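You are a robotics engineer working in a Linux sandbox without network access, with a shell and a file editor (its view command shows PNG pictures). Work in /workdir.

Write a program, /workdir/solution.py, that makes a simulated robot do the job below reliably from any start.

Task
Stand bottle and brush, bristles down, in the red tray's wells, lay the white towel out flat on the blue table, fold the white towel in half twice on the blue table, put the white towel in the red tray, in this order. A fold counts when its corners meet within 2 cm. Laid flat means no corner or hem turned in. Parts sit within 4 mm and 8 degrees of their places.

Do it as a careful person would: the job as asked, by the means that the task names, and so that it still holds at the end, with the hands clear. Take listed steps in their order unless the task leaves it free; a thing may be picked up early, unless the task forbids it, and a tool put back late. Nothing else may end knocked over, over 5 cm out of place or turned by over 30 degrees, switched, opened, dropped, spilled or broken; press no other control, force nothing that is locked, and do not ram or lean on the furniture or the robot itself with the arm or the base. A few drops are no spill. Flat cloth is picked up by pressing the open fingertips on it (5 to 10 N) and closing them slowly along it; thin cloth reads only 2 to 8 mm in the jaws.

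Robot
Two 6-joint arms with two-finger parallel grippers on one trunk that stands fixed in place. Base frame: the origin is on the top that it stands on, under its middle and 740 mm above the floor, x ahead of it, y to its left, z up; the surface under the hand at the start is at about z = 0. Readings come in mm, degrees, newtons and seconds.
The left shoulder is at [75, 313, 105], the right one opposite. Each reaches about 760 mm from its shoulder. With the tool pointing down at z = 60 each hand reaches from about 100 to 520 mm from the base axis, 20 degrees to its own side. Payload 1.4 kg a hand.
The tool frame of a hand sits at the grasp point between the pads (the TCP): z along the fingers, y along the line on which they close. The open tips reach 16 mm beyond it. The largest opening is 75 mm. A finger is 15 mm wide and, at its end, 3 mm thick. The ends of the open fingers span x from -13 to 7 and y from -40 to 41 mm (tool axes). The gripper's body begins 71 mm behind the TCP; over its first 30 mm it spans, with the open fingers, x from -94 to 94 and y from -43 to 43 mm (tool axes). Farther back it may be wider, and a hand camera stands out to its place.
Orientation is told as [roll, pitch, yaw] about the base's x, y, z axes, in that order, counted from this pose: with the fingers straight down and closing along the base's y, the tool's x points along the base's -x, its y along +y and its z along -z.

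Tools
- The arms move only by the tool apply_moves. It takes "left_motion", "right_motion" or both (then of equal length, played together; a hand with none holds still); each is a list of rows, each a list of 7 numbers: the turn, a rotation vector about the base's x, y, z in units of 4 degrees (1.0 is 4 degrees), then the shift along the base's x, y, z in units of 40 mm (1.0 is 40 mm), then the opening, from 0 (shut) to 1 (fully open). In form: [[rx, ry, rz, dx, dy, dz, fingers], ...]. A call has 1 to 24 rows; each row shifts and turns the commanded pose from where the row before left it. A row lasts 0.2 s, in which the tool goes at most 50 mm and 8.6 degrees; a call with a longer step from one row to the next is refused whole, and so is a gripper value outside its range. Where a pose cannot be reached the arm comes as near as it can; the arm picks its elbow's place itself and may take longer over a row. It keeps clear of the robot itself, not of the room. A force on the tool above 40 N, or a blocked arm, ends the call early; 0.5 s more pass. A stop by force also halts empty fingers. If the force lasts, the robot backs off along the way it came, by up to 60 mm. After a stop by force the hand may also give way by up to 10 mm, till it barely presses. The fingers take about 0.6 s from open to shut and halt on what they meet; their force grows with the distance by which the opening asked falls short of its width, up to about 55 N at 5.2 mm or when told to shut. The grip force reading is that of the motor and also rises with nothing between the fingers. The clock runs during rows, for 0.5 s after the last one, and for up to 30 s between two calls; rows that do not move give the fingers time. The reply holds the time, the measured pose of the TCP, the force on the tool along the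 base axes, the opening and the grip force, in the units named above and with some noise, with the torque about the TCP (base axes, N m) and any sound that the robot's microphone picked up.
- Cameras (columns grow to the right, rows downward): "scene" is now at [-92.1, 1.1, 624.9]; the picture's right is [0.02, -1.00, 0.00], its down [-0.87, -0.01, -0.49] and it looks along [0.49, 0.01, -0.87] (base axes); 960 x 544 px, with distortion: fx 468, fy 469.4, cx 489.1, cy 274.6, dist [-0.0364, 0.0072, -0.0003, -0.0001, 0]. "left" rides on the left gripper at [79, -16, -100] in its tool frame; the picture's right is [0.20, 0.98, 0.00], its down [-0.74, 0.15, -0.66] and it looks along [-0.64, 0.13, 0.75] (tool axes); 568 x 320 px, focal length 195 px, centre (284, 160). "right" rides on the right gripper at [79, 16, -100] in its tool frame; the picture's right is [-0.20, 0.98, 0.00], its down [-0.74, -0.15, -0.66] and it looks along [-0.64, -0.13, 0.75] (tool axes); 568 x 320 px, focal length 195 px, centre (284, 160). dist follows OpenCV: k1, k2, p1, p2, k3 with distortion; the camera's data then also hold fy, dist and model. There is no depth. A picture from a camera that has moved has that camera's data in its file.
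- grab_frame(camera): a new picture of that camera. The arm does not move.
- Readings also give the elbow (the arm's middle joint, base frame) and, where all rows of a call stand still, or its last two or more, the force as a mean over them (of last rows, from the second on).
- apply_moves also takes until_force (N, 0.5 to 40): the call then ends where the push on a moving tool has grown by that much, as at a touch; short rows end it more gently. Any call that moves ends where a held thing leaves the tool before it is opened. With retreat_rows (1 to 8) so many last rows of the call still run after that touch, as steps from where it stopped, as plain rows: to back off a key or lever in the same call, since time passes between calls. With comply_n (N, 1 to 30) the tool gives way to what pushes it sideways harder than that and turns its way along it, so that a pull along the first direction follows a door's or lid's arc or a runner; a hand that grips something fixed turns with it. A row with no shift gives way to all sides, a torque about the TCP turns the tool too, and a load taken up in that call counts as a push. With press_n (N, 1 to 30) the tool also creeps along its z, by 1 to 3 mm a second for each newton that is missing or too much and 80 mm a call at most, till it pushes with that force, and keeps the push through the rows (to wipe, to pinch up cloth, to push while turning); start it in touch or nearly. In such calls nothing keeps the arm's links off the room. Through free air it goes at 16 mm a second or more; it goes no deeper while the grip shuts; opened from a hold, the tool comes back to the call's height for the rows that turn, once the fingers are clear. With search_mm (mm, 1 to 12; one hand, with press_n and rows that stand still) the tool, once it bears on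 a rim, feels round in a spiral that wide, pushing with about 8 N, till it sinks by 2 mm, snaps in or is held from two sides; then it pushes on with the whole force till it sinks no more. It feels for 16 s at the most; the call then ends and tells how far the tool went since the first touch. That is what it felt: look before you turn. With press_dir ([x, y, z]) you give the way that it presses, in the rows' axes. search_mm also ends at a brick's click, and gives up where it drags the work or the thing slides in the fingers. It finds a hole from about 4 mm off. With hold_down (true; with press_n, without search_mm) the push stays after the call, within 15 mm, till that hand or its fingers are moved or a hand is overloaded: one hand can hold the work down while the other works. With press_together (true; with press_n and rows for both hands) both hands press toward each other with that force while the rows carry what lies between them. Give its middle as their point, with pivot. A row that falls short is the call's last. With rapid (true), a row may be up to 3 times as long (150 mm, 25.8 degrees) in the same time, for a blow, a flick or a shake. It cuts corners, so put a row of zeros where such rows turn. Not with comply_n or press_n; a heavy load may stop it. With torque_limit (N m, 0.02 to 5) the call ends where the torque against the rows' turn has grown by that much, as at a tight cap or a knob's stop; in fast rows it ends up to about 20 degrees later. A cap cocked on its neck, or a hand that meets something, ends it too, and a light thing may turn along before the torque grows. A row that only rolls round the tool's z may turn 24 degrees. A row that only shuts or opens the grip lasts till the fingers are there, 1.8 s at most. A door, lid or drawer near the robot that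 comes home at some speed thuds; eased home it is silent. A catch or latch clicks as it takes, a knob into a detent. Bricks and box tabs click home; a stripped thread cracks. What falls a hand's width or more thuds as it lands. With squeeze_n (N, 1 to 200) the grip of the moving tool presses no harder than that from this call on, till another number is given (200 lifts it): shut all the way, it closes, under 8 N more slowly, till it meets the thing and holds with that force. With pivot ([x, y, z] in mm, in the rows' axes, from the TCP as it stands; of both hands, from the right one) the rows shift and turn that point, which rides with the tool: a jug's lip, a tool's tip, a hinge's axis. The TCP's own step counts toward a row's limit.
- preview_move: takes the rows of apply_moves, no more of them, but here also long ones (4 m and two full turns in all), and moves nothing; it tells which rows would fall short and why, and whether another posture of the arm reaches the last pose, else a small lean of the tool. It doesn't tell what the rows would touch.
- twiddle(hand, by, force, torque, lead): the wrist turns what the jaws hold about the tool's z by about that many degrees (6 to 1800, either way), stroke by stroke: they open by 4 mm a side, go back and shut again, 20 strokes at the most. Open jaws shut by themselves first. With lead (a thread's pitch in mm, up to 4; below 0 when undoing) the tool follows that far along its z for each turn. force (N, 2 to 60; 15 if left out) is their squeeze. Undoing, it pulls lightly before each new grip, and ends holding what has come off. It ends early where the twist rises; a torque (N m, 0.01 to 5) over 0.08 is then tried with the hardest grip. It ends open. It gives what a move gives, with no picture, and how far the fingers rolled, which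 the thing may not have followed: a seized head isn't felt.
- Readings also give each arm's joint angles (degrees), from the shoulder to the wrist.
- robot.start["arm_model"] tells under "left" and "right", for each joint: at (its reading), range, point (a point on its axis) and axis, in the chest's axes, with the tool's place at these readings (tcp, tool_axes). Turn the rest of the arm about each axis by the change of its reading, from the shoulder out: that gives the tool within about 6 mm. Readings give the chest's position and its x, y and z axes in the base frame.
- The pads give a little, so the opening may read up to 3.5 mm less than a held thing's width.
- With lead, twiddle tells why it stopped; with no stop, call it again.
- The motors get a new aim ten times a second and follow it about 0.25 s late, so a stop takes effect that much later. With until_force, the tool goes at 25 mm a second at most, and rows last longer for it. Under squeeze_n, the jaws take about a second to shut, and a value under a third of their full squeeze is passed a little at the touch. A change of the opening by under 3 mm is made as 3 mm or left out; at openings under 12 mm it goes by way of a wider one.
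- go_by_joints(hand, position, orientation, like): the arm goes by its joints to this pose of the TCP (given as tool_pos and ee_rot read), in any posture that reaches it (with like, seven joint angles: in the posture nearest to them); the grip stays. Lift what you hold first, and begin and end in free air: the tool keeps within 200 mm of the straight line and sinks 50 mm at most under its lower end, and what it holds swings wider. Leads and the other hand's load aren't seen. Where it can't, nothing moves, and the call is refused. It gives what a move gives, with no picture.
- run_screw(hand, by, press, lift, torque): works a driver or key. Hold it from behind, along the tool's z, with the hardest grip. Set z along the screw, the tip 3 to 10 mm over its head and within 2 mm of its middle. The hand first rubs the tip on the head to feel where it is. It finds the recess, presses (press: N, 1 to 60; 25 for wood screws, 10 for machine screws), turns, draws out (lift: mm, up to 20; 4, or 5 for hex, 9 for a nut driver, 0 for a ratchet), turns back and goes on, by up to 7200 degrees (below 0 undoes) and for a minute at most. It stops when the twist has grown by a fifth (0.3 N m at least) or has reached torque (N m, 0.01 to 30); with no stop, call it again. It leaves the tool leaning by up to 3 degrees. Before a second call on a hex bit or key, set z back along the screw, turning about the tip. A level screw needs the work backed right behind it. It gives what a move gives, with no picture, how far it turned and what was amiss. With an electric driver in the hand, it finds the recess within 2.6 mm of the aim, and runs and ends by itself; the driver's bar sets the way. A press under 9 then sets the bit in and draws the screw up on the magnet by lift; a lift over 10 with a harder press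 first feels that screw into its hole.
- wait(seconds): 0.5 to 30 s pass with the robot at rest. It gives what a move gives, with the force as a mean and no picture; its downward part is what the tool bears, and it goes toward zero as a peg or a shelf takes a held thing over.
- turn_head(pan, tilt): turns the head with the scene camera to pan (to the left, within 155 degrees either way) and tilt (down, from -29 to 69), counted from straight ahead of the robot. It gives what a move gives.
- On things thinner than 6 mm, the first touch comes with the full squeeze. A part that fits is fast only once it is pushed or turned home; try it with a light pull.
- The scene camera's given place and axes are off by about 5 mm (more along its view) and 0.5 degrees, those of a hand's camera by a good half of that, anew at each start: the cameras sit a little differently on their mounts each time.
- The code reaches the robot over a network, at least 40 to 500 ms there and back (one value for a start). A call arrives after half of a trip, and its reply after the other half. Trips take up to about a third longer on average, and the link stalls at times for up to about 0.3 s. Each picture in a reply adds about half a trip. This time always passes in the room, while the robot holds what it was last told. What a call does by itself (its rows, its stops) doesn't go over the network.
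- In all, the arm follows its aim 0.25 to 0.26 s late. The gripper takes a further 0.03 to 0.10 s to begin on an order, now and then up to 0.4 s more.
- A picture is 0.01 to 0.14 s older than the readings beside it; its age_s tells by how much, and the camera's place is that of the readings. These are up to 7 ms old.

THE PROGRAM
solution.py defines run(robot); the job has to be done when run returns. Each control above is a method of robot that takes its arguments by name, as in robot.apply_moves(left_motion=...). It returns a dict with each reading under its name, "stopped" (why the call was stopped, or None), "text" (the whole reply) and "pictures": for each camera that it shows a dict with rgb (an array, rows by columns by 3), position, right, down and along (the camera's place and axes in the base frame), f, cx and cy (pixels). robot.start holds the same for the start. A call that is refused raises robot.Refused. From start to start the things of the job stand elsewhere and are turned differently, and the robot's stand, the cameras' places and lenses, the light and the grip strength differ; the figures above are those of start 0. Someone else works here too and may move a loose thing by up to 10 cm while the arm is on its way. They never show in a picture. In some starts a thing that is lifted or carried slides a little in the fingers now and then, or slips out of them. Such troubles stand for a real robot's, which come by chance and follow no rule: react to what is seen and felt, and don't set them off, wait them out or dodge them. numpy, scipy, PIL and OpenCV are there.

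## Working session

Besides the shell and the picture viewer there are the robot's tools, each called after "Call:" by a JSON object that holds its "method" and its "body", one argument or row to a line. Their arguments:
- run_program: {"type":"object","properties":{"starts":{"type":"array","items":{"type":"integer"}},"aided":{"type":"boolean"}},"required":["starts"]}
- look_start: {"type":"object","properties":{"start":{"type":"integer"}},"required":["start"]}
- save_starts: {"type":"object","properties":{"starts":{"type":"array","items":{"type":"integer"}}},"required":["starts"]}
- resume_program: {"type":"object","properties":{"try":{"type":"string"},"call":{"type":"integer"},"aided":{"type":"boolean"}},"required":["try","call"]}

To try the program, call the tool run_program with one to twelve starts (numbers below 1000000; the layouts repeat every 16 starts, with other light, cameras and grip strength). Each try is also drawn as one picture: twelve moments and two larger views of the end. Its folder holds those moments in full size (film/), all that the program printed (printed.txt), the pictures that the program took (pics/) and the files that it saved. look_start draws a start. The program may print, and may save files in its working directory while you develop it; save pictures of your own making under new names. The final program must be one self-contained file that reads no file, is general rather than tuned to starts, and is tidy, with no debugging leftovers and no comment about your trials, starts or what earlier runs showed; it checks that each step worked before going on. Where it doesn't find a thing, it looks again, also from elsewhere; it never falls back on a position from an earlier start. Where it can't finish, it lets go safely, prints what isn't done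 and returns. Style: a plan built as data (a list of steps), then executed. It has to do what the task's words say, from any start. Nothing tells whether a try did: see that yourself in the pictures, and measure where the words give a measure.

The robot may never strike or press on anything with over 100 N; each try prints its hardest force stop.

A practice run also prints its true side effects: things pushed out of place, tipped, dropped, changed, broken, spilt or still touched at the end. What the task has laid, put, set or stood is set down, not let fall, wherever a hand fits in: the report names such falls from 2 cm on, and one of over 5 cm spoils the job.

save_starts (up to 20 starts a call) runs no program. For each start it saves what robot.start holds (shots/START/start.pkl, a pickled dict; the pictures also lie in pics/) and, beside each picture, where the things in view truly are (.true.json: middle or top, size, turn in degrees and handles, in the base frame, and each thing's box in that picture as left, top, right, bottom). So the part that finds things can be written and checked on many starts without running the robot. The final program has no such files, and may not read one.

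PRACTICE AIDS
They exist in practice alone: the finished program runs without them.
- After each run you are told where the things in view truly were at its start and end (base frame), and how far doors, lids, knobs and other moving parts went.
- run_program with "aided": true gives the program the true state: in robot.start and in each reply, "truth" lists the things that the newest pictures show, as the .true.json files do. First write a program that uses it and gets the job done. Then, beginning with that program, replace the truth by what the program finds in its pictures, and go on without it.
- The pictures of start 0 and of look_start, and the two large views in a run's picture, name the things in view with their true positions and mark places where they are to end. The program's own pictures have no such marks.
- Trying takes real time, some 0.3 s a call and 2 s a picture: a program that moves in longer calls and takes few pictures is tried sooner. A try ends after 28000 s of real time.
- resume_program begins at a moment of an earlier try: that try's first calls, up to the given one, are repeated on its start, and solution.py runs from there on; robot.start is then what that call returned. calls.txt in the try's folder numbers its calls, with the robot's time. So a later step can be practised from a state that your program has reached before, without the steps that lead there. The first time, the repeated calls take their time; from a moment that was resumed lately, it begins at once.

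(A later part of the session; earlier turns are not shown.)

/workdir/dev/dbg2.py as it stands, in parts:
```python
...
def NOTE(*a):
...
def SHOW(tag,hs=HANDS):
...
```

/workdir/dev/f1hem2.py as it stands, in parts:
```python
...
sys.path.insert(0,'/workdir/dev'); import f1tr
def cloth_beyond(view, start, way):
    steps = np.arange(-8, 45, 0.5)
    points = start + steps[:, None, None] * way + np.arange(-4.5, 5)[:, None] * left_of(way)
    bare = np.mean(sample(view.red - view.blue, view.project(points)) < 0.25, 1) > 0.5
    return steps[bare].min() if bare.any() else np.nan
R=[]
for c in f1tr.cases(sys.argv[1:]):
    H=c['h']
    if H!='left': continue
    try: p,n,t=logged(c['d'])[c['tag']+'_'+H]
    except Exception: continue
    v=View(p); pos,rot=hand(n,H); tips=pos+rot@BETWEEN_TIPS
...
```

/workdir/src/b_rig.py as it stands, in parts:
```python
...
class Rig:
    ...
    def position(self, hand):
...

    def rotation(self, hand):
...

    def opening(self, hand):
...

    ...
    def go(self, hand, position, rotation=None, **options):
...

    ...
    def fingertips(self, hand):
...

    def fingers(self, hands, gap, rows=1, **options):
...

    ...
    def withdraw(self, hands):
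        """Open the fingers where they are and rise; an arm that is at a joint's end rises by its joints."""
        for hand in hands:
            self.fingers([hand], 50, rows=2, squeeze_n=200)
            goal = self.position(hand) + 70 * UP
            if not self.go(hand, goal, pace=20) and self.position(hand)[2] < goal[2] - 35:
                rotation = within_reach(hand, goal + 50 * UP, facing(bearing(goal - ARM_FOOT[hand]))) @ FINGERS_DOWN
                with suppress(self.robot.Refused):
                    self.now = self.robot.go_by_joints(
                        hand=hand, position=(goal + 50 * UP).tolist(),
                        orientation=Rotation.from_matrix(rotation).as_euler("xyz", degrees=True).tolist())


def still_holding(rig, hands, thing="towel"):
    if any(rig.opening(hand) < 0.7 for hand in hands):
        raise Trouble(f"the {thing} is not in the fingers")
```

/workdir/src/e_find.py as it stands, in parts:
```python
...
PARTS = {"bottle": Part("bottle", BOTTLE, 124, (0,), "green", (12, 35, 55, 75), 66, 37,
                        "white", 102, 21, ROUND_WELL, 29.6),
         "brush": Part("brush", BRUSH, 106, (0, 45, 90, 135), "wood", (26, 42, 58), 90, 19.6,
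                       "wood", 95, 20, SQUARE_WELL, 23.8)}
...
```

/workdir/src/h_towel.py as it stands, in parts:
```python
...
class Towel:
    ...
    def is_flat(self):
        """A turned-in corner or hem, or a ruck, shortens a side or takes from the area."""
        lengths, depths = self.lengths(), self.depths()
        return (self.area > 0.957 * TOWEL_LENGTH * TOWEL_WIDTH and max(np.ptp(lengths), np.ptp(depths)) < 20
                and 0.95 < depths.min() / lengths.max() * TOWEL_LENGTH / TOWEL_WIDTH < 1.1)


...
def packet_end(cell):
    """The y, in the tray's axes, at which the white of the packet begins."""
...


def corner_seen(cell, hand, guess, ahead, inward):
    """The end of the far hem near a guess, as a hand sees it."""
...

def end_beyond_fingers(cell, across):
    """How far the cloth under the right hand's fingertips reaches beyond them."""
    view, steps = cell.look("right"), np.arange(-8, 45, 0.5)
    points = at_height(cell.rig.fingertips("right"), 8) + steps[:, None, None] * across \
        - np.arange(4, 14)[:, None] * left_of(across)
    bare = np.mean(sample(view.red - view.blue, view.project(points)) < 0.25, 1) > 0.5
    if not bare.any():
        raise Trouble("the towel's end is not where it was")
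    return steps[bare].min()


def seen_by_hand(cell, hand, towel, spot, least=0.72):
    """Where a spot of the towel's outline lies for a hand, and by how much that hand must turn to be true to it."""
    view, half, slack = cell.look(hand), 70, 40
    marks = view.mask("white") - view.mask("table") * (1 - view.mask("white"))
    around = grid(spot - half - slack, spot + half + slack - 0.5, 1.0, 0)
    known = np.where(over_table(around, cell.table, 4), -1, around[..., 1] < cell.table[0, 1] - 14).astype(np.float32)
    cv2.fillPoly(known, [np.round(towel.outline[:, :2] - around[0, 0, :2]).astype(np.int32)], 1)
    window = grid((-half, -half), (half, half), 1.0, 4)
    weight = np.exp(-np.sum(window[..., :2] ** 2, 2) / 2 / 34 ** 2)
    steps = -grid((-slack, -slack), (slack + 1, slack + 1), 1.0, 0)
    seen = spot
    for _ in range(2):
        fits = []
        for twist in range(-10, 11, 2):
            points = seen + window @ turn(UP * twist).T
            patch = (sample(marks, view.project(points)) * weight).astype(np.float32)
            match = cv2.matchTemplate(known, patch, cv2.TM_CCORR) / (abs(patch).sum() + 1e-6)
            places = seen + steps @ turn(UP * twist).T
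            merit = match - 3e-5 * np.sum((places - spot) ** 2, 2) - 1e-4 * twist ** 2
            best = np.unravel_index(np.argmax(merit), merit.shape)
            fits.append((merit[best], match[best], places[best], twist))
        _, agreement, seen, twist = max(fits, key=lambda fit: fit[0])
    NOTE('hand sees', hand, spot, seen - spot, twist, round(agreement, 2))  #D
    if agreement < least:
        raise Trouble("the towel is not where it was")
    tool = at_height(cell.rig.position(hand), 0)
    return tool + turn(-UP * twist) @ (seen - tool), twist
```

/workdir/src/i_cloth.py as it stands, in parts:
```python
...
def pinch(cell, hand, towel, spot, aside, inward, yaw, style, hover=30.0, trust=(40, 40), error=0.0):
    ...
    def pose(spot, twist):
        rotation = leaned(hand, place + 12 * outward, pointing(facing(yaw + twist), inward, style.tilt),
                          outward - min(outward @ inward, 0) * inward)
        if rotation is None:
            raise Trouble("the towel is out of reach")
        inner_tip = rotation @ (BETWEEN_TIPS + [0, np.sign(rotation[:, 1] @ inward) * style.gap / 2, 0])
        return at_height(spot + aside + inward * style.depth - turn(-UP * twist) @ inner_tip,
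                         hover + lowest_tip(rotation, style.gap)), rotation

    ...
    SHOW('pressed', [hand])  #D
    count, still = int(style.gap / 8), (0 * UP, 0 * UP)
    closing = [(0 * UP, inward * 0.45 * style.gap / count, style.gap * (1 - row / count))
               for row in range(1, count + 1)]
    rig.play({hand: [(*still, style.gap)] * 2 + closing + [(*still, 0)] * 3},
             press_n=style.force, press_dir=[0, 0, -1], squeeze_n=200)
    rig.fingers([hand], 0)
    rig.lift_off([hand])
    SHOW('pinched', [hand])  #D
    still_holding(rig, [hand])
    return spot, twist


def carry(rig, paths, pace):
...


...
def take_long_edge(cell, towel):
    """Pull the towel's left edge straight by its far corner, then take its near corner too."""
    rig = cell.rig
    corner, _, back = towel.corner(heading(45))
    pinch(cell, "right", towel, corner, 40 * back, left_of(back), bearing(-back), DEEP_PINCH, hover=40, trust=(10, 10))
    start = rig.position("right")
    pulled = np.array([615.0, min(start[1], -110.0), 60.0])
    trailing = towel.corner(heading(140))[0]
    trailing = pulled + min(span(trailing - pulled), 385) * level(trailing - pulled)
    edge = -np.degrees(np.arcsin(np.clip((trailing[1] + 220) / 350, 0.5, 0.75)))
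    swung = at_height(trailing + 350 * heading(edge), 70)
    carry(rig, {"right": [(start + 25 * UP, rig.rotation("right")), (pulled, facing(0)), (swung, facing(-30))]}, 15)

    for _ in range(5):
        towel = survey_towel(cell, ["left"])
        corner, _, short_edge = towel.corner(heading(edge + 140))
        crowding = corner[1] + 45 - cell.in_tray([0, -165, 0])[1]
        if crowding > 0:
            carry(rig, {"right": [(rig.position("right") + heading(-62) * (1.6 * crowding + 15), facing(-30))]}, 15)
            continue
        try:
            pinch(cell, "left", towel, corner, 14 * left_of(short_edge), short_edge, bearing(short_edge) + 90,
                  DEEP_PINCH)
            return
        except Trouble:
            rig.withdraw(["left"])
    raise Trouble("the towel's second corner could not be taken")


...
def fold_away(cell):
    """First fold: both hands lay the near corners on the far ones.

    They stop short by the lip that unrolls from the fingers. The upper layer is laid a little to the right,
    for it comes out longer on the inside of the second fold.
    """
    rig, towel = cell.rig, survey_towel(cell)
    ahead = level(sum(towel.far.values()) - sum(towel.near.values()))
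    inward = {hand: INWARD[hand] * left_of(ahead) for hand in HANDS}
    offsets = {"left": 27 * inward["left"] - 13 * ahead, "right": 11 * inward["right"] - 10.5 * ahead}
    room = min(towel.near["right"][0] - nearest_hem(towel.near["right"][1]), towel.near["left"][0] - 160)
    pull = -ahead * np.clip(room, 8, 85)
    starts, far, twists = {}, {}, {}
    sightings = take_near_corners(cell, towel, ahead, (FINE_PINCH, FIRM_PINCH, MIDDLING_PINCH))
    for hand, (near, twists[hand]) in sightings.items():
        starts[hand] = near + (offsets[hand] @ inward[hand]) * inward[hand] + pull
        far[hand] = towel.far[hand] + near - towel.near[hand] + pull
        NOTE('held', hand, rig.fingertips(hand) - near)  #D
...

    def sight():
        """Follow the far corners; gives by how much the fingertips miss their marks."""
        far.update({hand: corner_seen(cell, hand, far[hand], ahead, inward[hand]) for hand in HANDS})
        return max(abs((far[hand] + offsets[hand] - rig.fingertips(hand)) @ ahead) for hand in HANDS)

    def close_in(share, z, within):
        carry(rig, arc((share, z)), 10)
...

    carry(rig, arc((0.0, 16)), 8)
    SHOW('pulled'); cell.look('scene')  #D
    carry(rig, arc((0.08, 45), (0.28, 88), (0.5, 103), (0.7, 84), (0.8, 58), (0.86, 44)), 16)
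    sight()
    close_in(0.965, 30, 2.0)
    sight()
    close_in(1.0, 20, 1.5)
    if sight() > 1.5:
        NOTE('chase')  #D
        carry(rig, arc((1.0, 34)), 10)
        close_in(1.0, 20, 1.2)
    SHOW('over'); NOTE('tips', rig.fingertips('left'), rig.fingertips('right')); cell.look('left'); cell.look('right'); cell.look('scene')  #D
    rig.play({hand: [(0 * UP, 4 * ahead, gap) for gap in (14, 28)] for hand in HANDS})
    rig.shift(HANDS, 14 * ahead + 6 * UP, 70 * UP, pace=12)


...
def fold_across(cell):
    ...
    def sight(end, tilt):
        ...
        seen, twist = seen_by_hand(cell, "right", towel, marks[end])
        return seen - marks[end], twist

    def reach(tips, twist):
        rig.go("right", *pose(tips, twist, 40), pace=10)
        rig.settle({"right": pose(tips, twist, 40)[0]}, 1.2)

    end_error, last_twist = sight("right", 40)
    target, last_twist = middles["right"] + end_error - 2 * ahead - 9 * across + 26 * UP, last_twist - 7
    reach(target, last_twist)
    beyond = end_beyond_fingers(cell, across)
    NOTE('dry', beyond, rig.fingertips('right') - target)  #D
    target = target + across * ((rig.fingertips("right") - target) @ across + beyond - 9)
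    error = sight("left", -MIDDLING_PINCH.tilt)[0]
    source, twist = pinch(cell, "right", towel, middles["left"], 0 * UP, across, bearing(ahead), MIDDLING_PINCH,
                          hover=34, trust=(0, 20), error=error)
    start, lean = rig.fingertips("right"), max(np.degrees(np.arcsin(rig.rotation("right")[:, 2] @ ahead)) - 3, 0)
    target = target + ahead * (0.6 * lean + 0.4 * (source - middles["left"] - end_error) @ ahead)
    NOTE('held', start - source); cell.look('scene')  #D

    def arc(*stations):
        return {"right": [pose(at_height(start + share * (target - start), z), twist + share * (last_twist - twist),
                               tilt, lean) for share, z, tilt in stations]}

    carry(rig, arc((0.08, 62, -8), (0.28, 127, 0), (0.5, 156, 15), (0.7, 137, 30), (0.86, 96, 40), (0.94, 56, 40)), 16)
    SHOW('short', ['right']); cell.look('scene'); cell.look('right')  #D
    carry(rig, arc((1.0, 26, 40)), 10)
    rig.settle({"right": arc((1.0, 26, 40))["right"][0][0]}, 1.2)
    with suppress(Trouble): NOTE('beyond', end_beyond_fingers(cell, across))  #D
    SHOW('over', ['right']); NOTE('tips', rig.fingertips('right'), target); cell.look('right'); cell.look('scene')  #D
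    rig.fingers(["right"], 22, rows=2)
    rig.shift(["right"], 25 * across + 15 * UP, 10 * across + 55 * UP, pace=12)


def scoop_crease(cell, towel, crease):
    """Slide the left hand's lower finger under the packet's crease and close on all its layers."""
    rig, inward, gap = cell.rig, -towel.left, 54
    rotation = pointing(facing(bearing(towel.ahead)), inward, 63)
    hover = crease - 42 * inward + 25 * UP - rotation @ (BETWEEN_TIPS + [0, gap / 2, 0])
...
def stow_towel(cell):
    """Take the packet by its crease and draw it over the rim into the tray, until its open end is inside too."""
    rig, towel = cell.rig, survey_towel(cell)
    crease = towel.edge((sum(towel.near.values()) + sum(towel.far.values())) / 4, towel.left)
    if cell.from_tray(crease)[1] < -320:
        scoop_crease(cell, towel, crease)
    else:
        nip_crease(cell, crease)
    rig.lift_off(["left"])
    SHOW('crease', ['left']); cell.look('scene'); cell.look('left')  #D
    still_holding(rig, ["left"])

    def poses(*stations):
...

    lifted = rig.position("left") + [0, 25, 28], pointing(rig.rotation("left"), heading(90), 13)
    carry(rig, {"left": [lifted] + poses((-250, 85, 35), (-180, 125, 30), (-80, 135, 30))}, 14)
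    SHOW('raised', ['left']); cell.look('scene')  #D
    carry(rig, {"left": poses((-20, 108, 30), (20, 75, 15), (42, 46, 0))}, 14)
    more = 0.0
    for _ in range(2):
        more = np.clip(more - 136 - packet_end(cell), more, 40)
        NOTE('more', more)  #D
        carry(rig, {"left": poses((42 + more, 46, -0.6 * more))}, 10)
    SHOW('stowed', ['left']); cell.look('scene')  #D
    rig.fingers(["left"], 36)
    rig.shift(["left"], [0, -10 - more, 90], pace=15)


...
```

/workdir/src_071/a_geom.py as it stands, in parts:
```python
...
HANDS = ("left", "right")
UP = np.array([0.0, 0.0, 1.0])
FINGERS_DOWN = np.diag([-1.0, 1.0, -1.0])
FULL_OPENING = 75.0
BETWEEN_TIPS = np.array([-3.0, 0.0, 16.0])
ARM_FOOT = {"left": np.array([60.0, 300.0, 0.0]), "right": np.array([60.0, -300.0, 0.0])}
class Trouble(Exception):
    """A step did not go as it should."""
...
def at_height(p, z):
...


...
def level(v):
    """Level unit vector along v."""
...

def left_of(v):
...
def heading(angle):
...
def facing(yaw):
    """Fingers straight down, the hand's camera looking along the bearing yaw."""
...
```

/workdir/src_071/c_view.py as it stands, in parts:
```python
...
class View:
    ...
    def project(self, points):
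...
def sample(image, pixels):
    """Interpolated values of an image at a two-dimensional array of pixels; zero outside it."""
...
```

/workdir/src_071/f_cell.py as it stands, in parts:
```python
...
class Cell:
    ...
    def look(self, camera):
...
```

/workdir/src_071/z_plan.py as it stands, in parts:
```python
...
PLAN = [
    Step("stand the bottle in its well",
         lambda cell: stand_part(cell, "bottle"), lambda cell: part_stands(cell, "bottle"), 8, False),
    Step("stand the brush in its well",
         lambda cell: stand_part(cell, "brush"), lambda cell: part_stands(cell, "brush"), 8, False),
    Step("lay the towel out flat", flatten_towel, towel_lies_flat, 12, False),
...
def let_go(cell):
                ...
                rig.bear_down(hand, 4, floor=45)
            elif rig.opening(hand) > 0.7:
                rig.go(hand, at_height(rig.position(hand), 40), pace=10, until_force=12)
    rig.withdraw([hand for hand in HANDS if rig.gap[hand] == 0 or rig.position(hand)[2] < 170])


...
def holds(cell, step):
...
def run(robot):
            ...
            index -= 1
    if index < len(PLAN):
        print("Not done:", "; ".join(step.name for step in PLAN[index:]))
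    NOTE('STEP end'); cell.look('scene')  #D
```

```bash
cd /workdir && python3 - <<'E'
def sub(f,a,b,n=1):
    s=open(f).read(); assert s.count(a)==n,(f,a,s.count(a)); open(f,'w').write(s.replace(a,b))
f='src/h_towel.py'
sub(f,"max(np.ptp(lengths), np.ptp(depths)) < 20\n                and 0.95","np.ptp(lengths) < 27 and np.ptp(depths) < 20\n                and 0.95")
a=open(f).read(); i=a.index("def end_beyond_fingers"); j=a.index("def seen_by_hand")
open(f,'w').write(a[:i]+'''def cloth_beyond(view, start, way):
    """How far the cloth reaches from a point in a direction."""
    steps = np.arange(-8, 45, 0.5)
    points = start + steps[:, None, None] * way + np.arange(-4.5, 5)[:, None] * left_of(way)
    bare = np.mean(sample(view.red - view.blue, view.project(points)) < 0.25, 1) > 0.5
    if not bare.any():
        raise Trouble("the towel's edge is not where it was")
    return steps[bare].min()


'''+a[j:])
f='src/b_rig.py'
sub(f,"rig.opening(hand) < 0.7 for","rig.opening(hand) < EMPTY for")
sub(f,'''        for hand in hands:
            self.fingers([hand], 50, rows=2, squeeze_n=200)
''','''        for hand in hands:
            if self.gap[hand] and self.position(hand)[2] > 170:
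                continue
            self.fingers([hand], 50, rows=2, squeeze_n=200)
''')
sub('src/a_geom.py',"FULL_OPENING = 75.0\n","FULL_OPENING, EMPTY = 75.0, 0.35\n")
f='src/z_plan.py'
sub(f,'''            elif rig.opening(hand) > 0.7:
                rig.go(hand, at_height(rig.position(hand), 40), pace=10, until_force=12)
    rig.withdraw([hand for hand in HANDS if rig.gap[hand] == 0 or rig.position(hand)[2] < 170])
''','''            elif rig.opening(hand) > EMPTY:
                x, y, _ = rig.position(hand)
                rig.go(hand, [min(x, cell.table[1, 0] - 60), y, 40], pace=10, until_force=12)
    rig.withdraw(HANDS)
''')
sub(f,'''    if index < len(PLAN):
        print("Not done:", "; ".join(step.name for step in PLAN[index:]))
''','''    undone = [step for step in PLAN[:min(index, len(PARTS))] if not holds(cell, step)] + PLAN[index:]
    if undone:
        print("Not done:", "; ".join(step.name for step in undone))
''')
f='src/i_cloth.py'
sub(f,'''        if rotation is None:
            raise Trouble("the towel is out of reach")''','''        if rotation is None or -rotation[2, 2] < np.cos(np.radians(58)):
            raise Trouble("the towel is out of reach")''')
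sub(f,'''    SHOW('pinched', [hand])  #D
    still_holding(rig, [hand])
''','''    SHOW('pinched', [hand])  #D
    if rig.opening(hand) < 1.2:
        raise Trouble("the fingers have taken too little of the towel")
''')
sub(f,'''    swung = at_height(trailing + 350 * heading(edge), 70)
''','''    swung = np.minimum(at_height(trailing + 350 * heading(edge), 70), pulled[0])
''')
sub(f,'''            rig.withdraw(["left"])
    raise Trouble("the towel's second''','''            rig.withdraw(["left"])
    carry(rig, {"right": [(np.array([240.0, -180.0, 70.0]), facing(0))]}, 15)
    raise Trouble("the towel's second''')
sub(f,'''{"left": 27 * inward["left"] - 13 * ahead, "right": 11 * inward["right"] - 10.5 * ahead}''','''{"left": 29.5 * inward["left"] - 9.5 * ahead, "right": 8.5 * inward["right"] - 8 * ahead}''')
sub(f,'''    def sight():
        """Follow the far corners; gives by how much the fingertips miss their marks."""
        far.update({hand: corner_seen(cell, hand, far[hand], ahead, inward[hand]) for hand in HANDS})
        return max(abs((far[hand] + offsets[hand] - rig.fingertips(hand)) @ ahead) for hand in HANDS)
''','''    def sight():
        far.update({hand: corner_seen(cell, hand, far[hand], ahead, inward[hand]) for hand in HANDS})

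    def miss(hand):
        return (far[hand] + offsets[hand] - rig.fingertips(hand)) @ ahead
''')
sub(f,'''    if sight() > 1.5:
        NOTE('chase')  #D
''','''    sight()
    with suppress(Trouble):
        way = level(rig.rotation("left")[:, 1])
        hem = cloth_beyond(cell.look("left"), rig.fingertips("left") - 16 * UP + 16 * left_of(way), way)
        lip = 14 + np.clip(8 * (rig.opening("left") - 2.3), -4, 4)
        NOTE('hem', hem, lip, round(miss('left'), 1))  #D
        far["left"] = far["left"] + ahead * np.clip(hem - lip - miss("left"), -8, 8)
    if max(abs(miss(hand)) for hand in HANDS) > 1.5:
        NOTE('chase')  #D
''')
sub(f,"end_error - 2 * ahead - 9 * across","end_error - ahead - 9 * across")
sub(f,'''    beyond = end_beyond_fingers(cell, across)
''','''    beyond = cloth_beyond(cell.look("right"), at_height(rig.fingertips("right"), 8) - 8.5 * ahead, across)
''')
sub(f,"    with suppress(Trouble): NOTE('beyond', end_beyond_fingers(cell, across))  #D\n","")
sub(f,'''    target = target + ahead * (0.6 * lean + 0.4 * (source - middles["left"] - end_error) @ ahead)
''','''    target = target + 0.6 * lean * (ahead + across) + 0.4 * ahead * ((source - middles["left"] - end_error) @ ahead)
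''')
sub(f,'''(-180, 125, 30), (-80, 135, 30))}, 14)''','''(-180, 125, 25), (-80, 135, 10))}, 14)''')
sub(f,'''poses((-20, 108, 30), (20, 75, 15), (42, 46, 0))}, 14)
    more = 0.0
    for _ in range(2):
        more = np.clip(more - 136 - packet_end(cell), more, 40)
        NOTE('more', more)  #D
        carry(rig, {"left": poses((42 + more, 46, -0.6 * more))}, 10)
''','''poses((-45, 134, 3), (-20, 130, 0), (8, 88, 0), (30, 46, 0))}, 14)
    end = 30.0
    for _ in range(2):
        end = np.clip(end - 136 - packet_end(cell), end, 82)
        NOTE('more', end - 30)  #D
        carry(rig, {"left": poses((end, 46, -0.6 * max(end - 42, 0)))}, 10)
''')
sub(f,"[0, -10 - more, 90]","[0, min(32 - end, -10), 90]")
E
grep -n "def find_table" -A22 src/e_find.py; grep -n "PARTS" src/d_shapes.py; bash dev/mk2.sh p4
```

```text
34:def find_table(view):
35-    """The blue table's corners with the least and with the greatest x and y."""
36-    points = grid((0, -900), (900, 900), 2.0, 0)
37-    patches = blobs(cv2.medianBlur(sample(view.mask("table"), view.project(points)), 5) > 0.5, 20000)
38-    if not patches:
39-        return None
40-    top = patches[0]
41-    far = np.percentile([points[0, row, 0].max() for row in top if row.any()], 60)
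42-    sides = np.percentile([points[column, 0, 1][[0, -1]] for column in top.T if column.any()], [15, 85], axis=0)
43-    return np.array([[0.0, sides[0, 0]], [far, sides[1, 1]]])
44-
45-
46-def table_area(view, table, margin):
47-    """The part of a picture that has the blue table behind it, by its colour or by its known place."""
48-    pixels = grid((0, 0), view.red.shape[::-1], 1, 0)[..., :2]
49-    area = over_table(view.on_plane(pixels, 0), table, margin).astype(np.uint8)
50-    patches = blobs(cv2.medianBlur(view.mask("table") * (view.red < view.blue + 0.12), 5), 2500)
51-    if patches:
52-        cv2.fillConvexPoly(area, cv2.convexHull(np.argwhere(np.any(patches, 0))[:, ::-1].astype(np.int32)), 1)
53-    return cv2.erode(area, np.ones((3, 3)))
54-
55-
56-def over_table(points, table, margin):
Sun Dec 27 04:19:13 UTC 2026
```

```bash
cd /workdir && grep -n "^PARTS" src/*.py; grep -h " pressed " runs/0[4-7]*_start*/notes.txt | python3 -c "
import sys,re,ast,numpy as np
L=[]
for l in sys.stdin:
    v=re.findall(r'\[[^]]*\]',l); r=np.radians(ast.literal_eval(v[1])); L.append((round(np.degrees(np.arccos(np.cos(r[0])*np.cos(r[1])))),l.split()[2],v[0]))
print(len(L),sorted(L)[-12:])"
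```

```text
src/e_find.py:6:PARTS = {"bottle": Part("bottle", BOTTLE, 124, (0,), "green", (12, 35, 55, 75), 66, 37,
478 [(31, 'R', '[532.6, -122.5, 19.5]'), (31, 'R', '[534.1, -100.9, 19.6]'), (32, 'R', '[526.8, -99.4, 22.5]'), (33, 'R', '[534.8, -103.4, 22.3]'), (33, 'R', '[535.0, -104.2, 20.2]'), (33, 'R', '[537.4, -101.1, 19.7]'), (33, 'R', '[541.3, -103.6, 19.8]'), (34, 'R', '[524.9, -102.0, 22.9]'), (36, 'R', '[529.6, -104.1, 23.4]'), (36, 'R', '[535.9, -122.5, 20.5]'), (37, 'R', '[549.0, -127.2, 19.8]'), (39, 'R', '[539.1, -101.1, 24.3]')]
```

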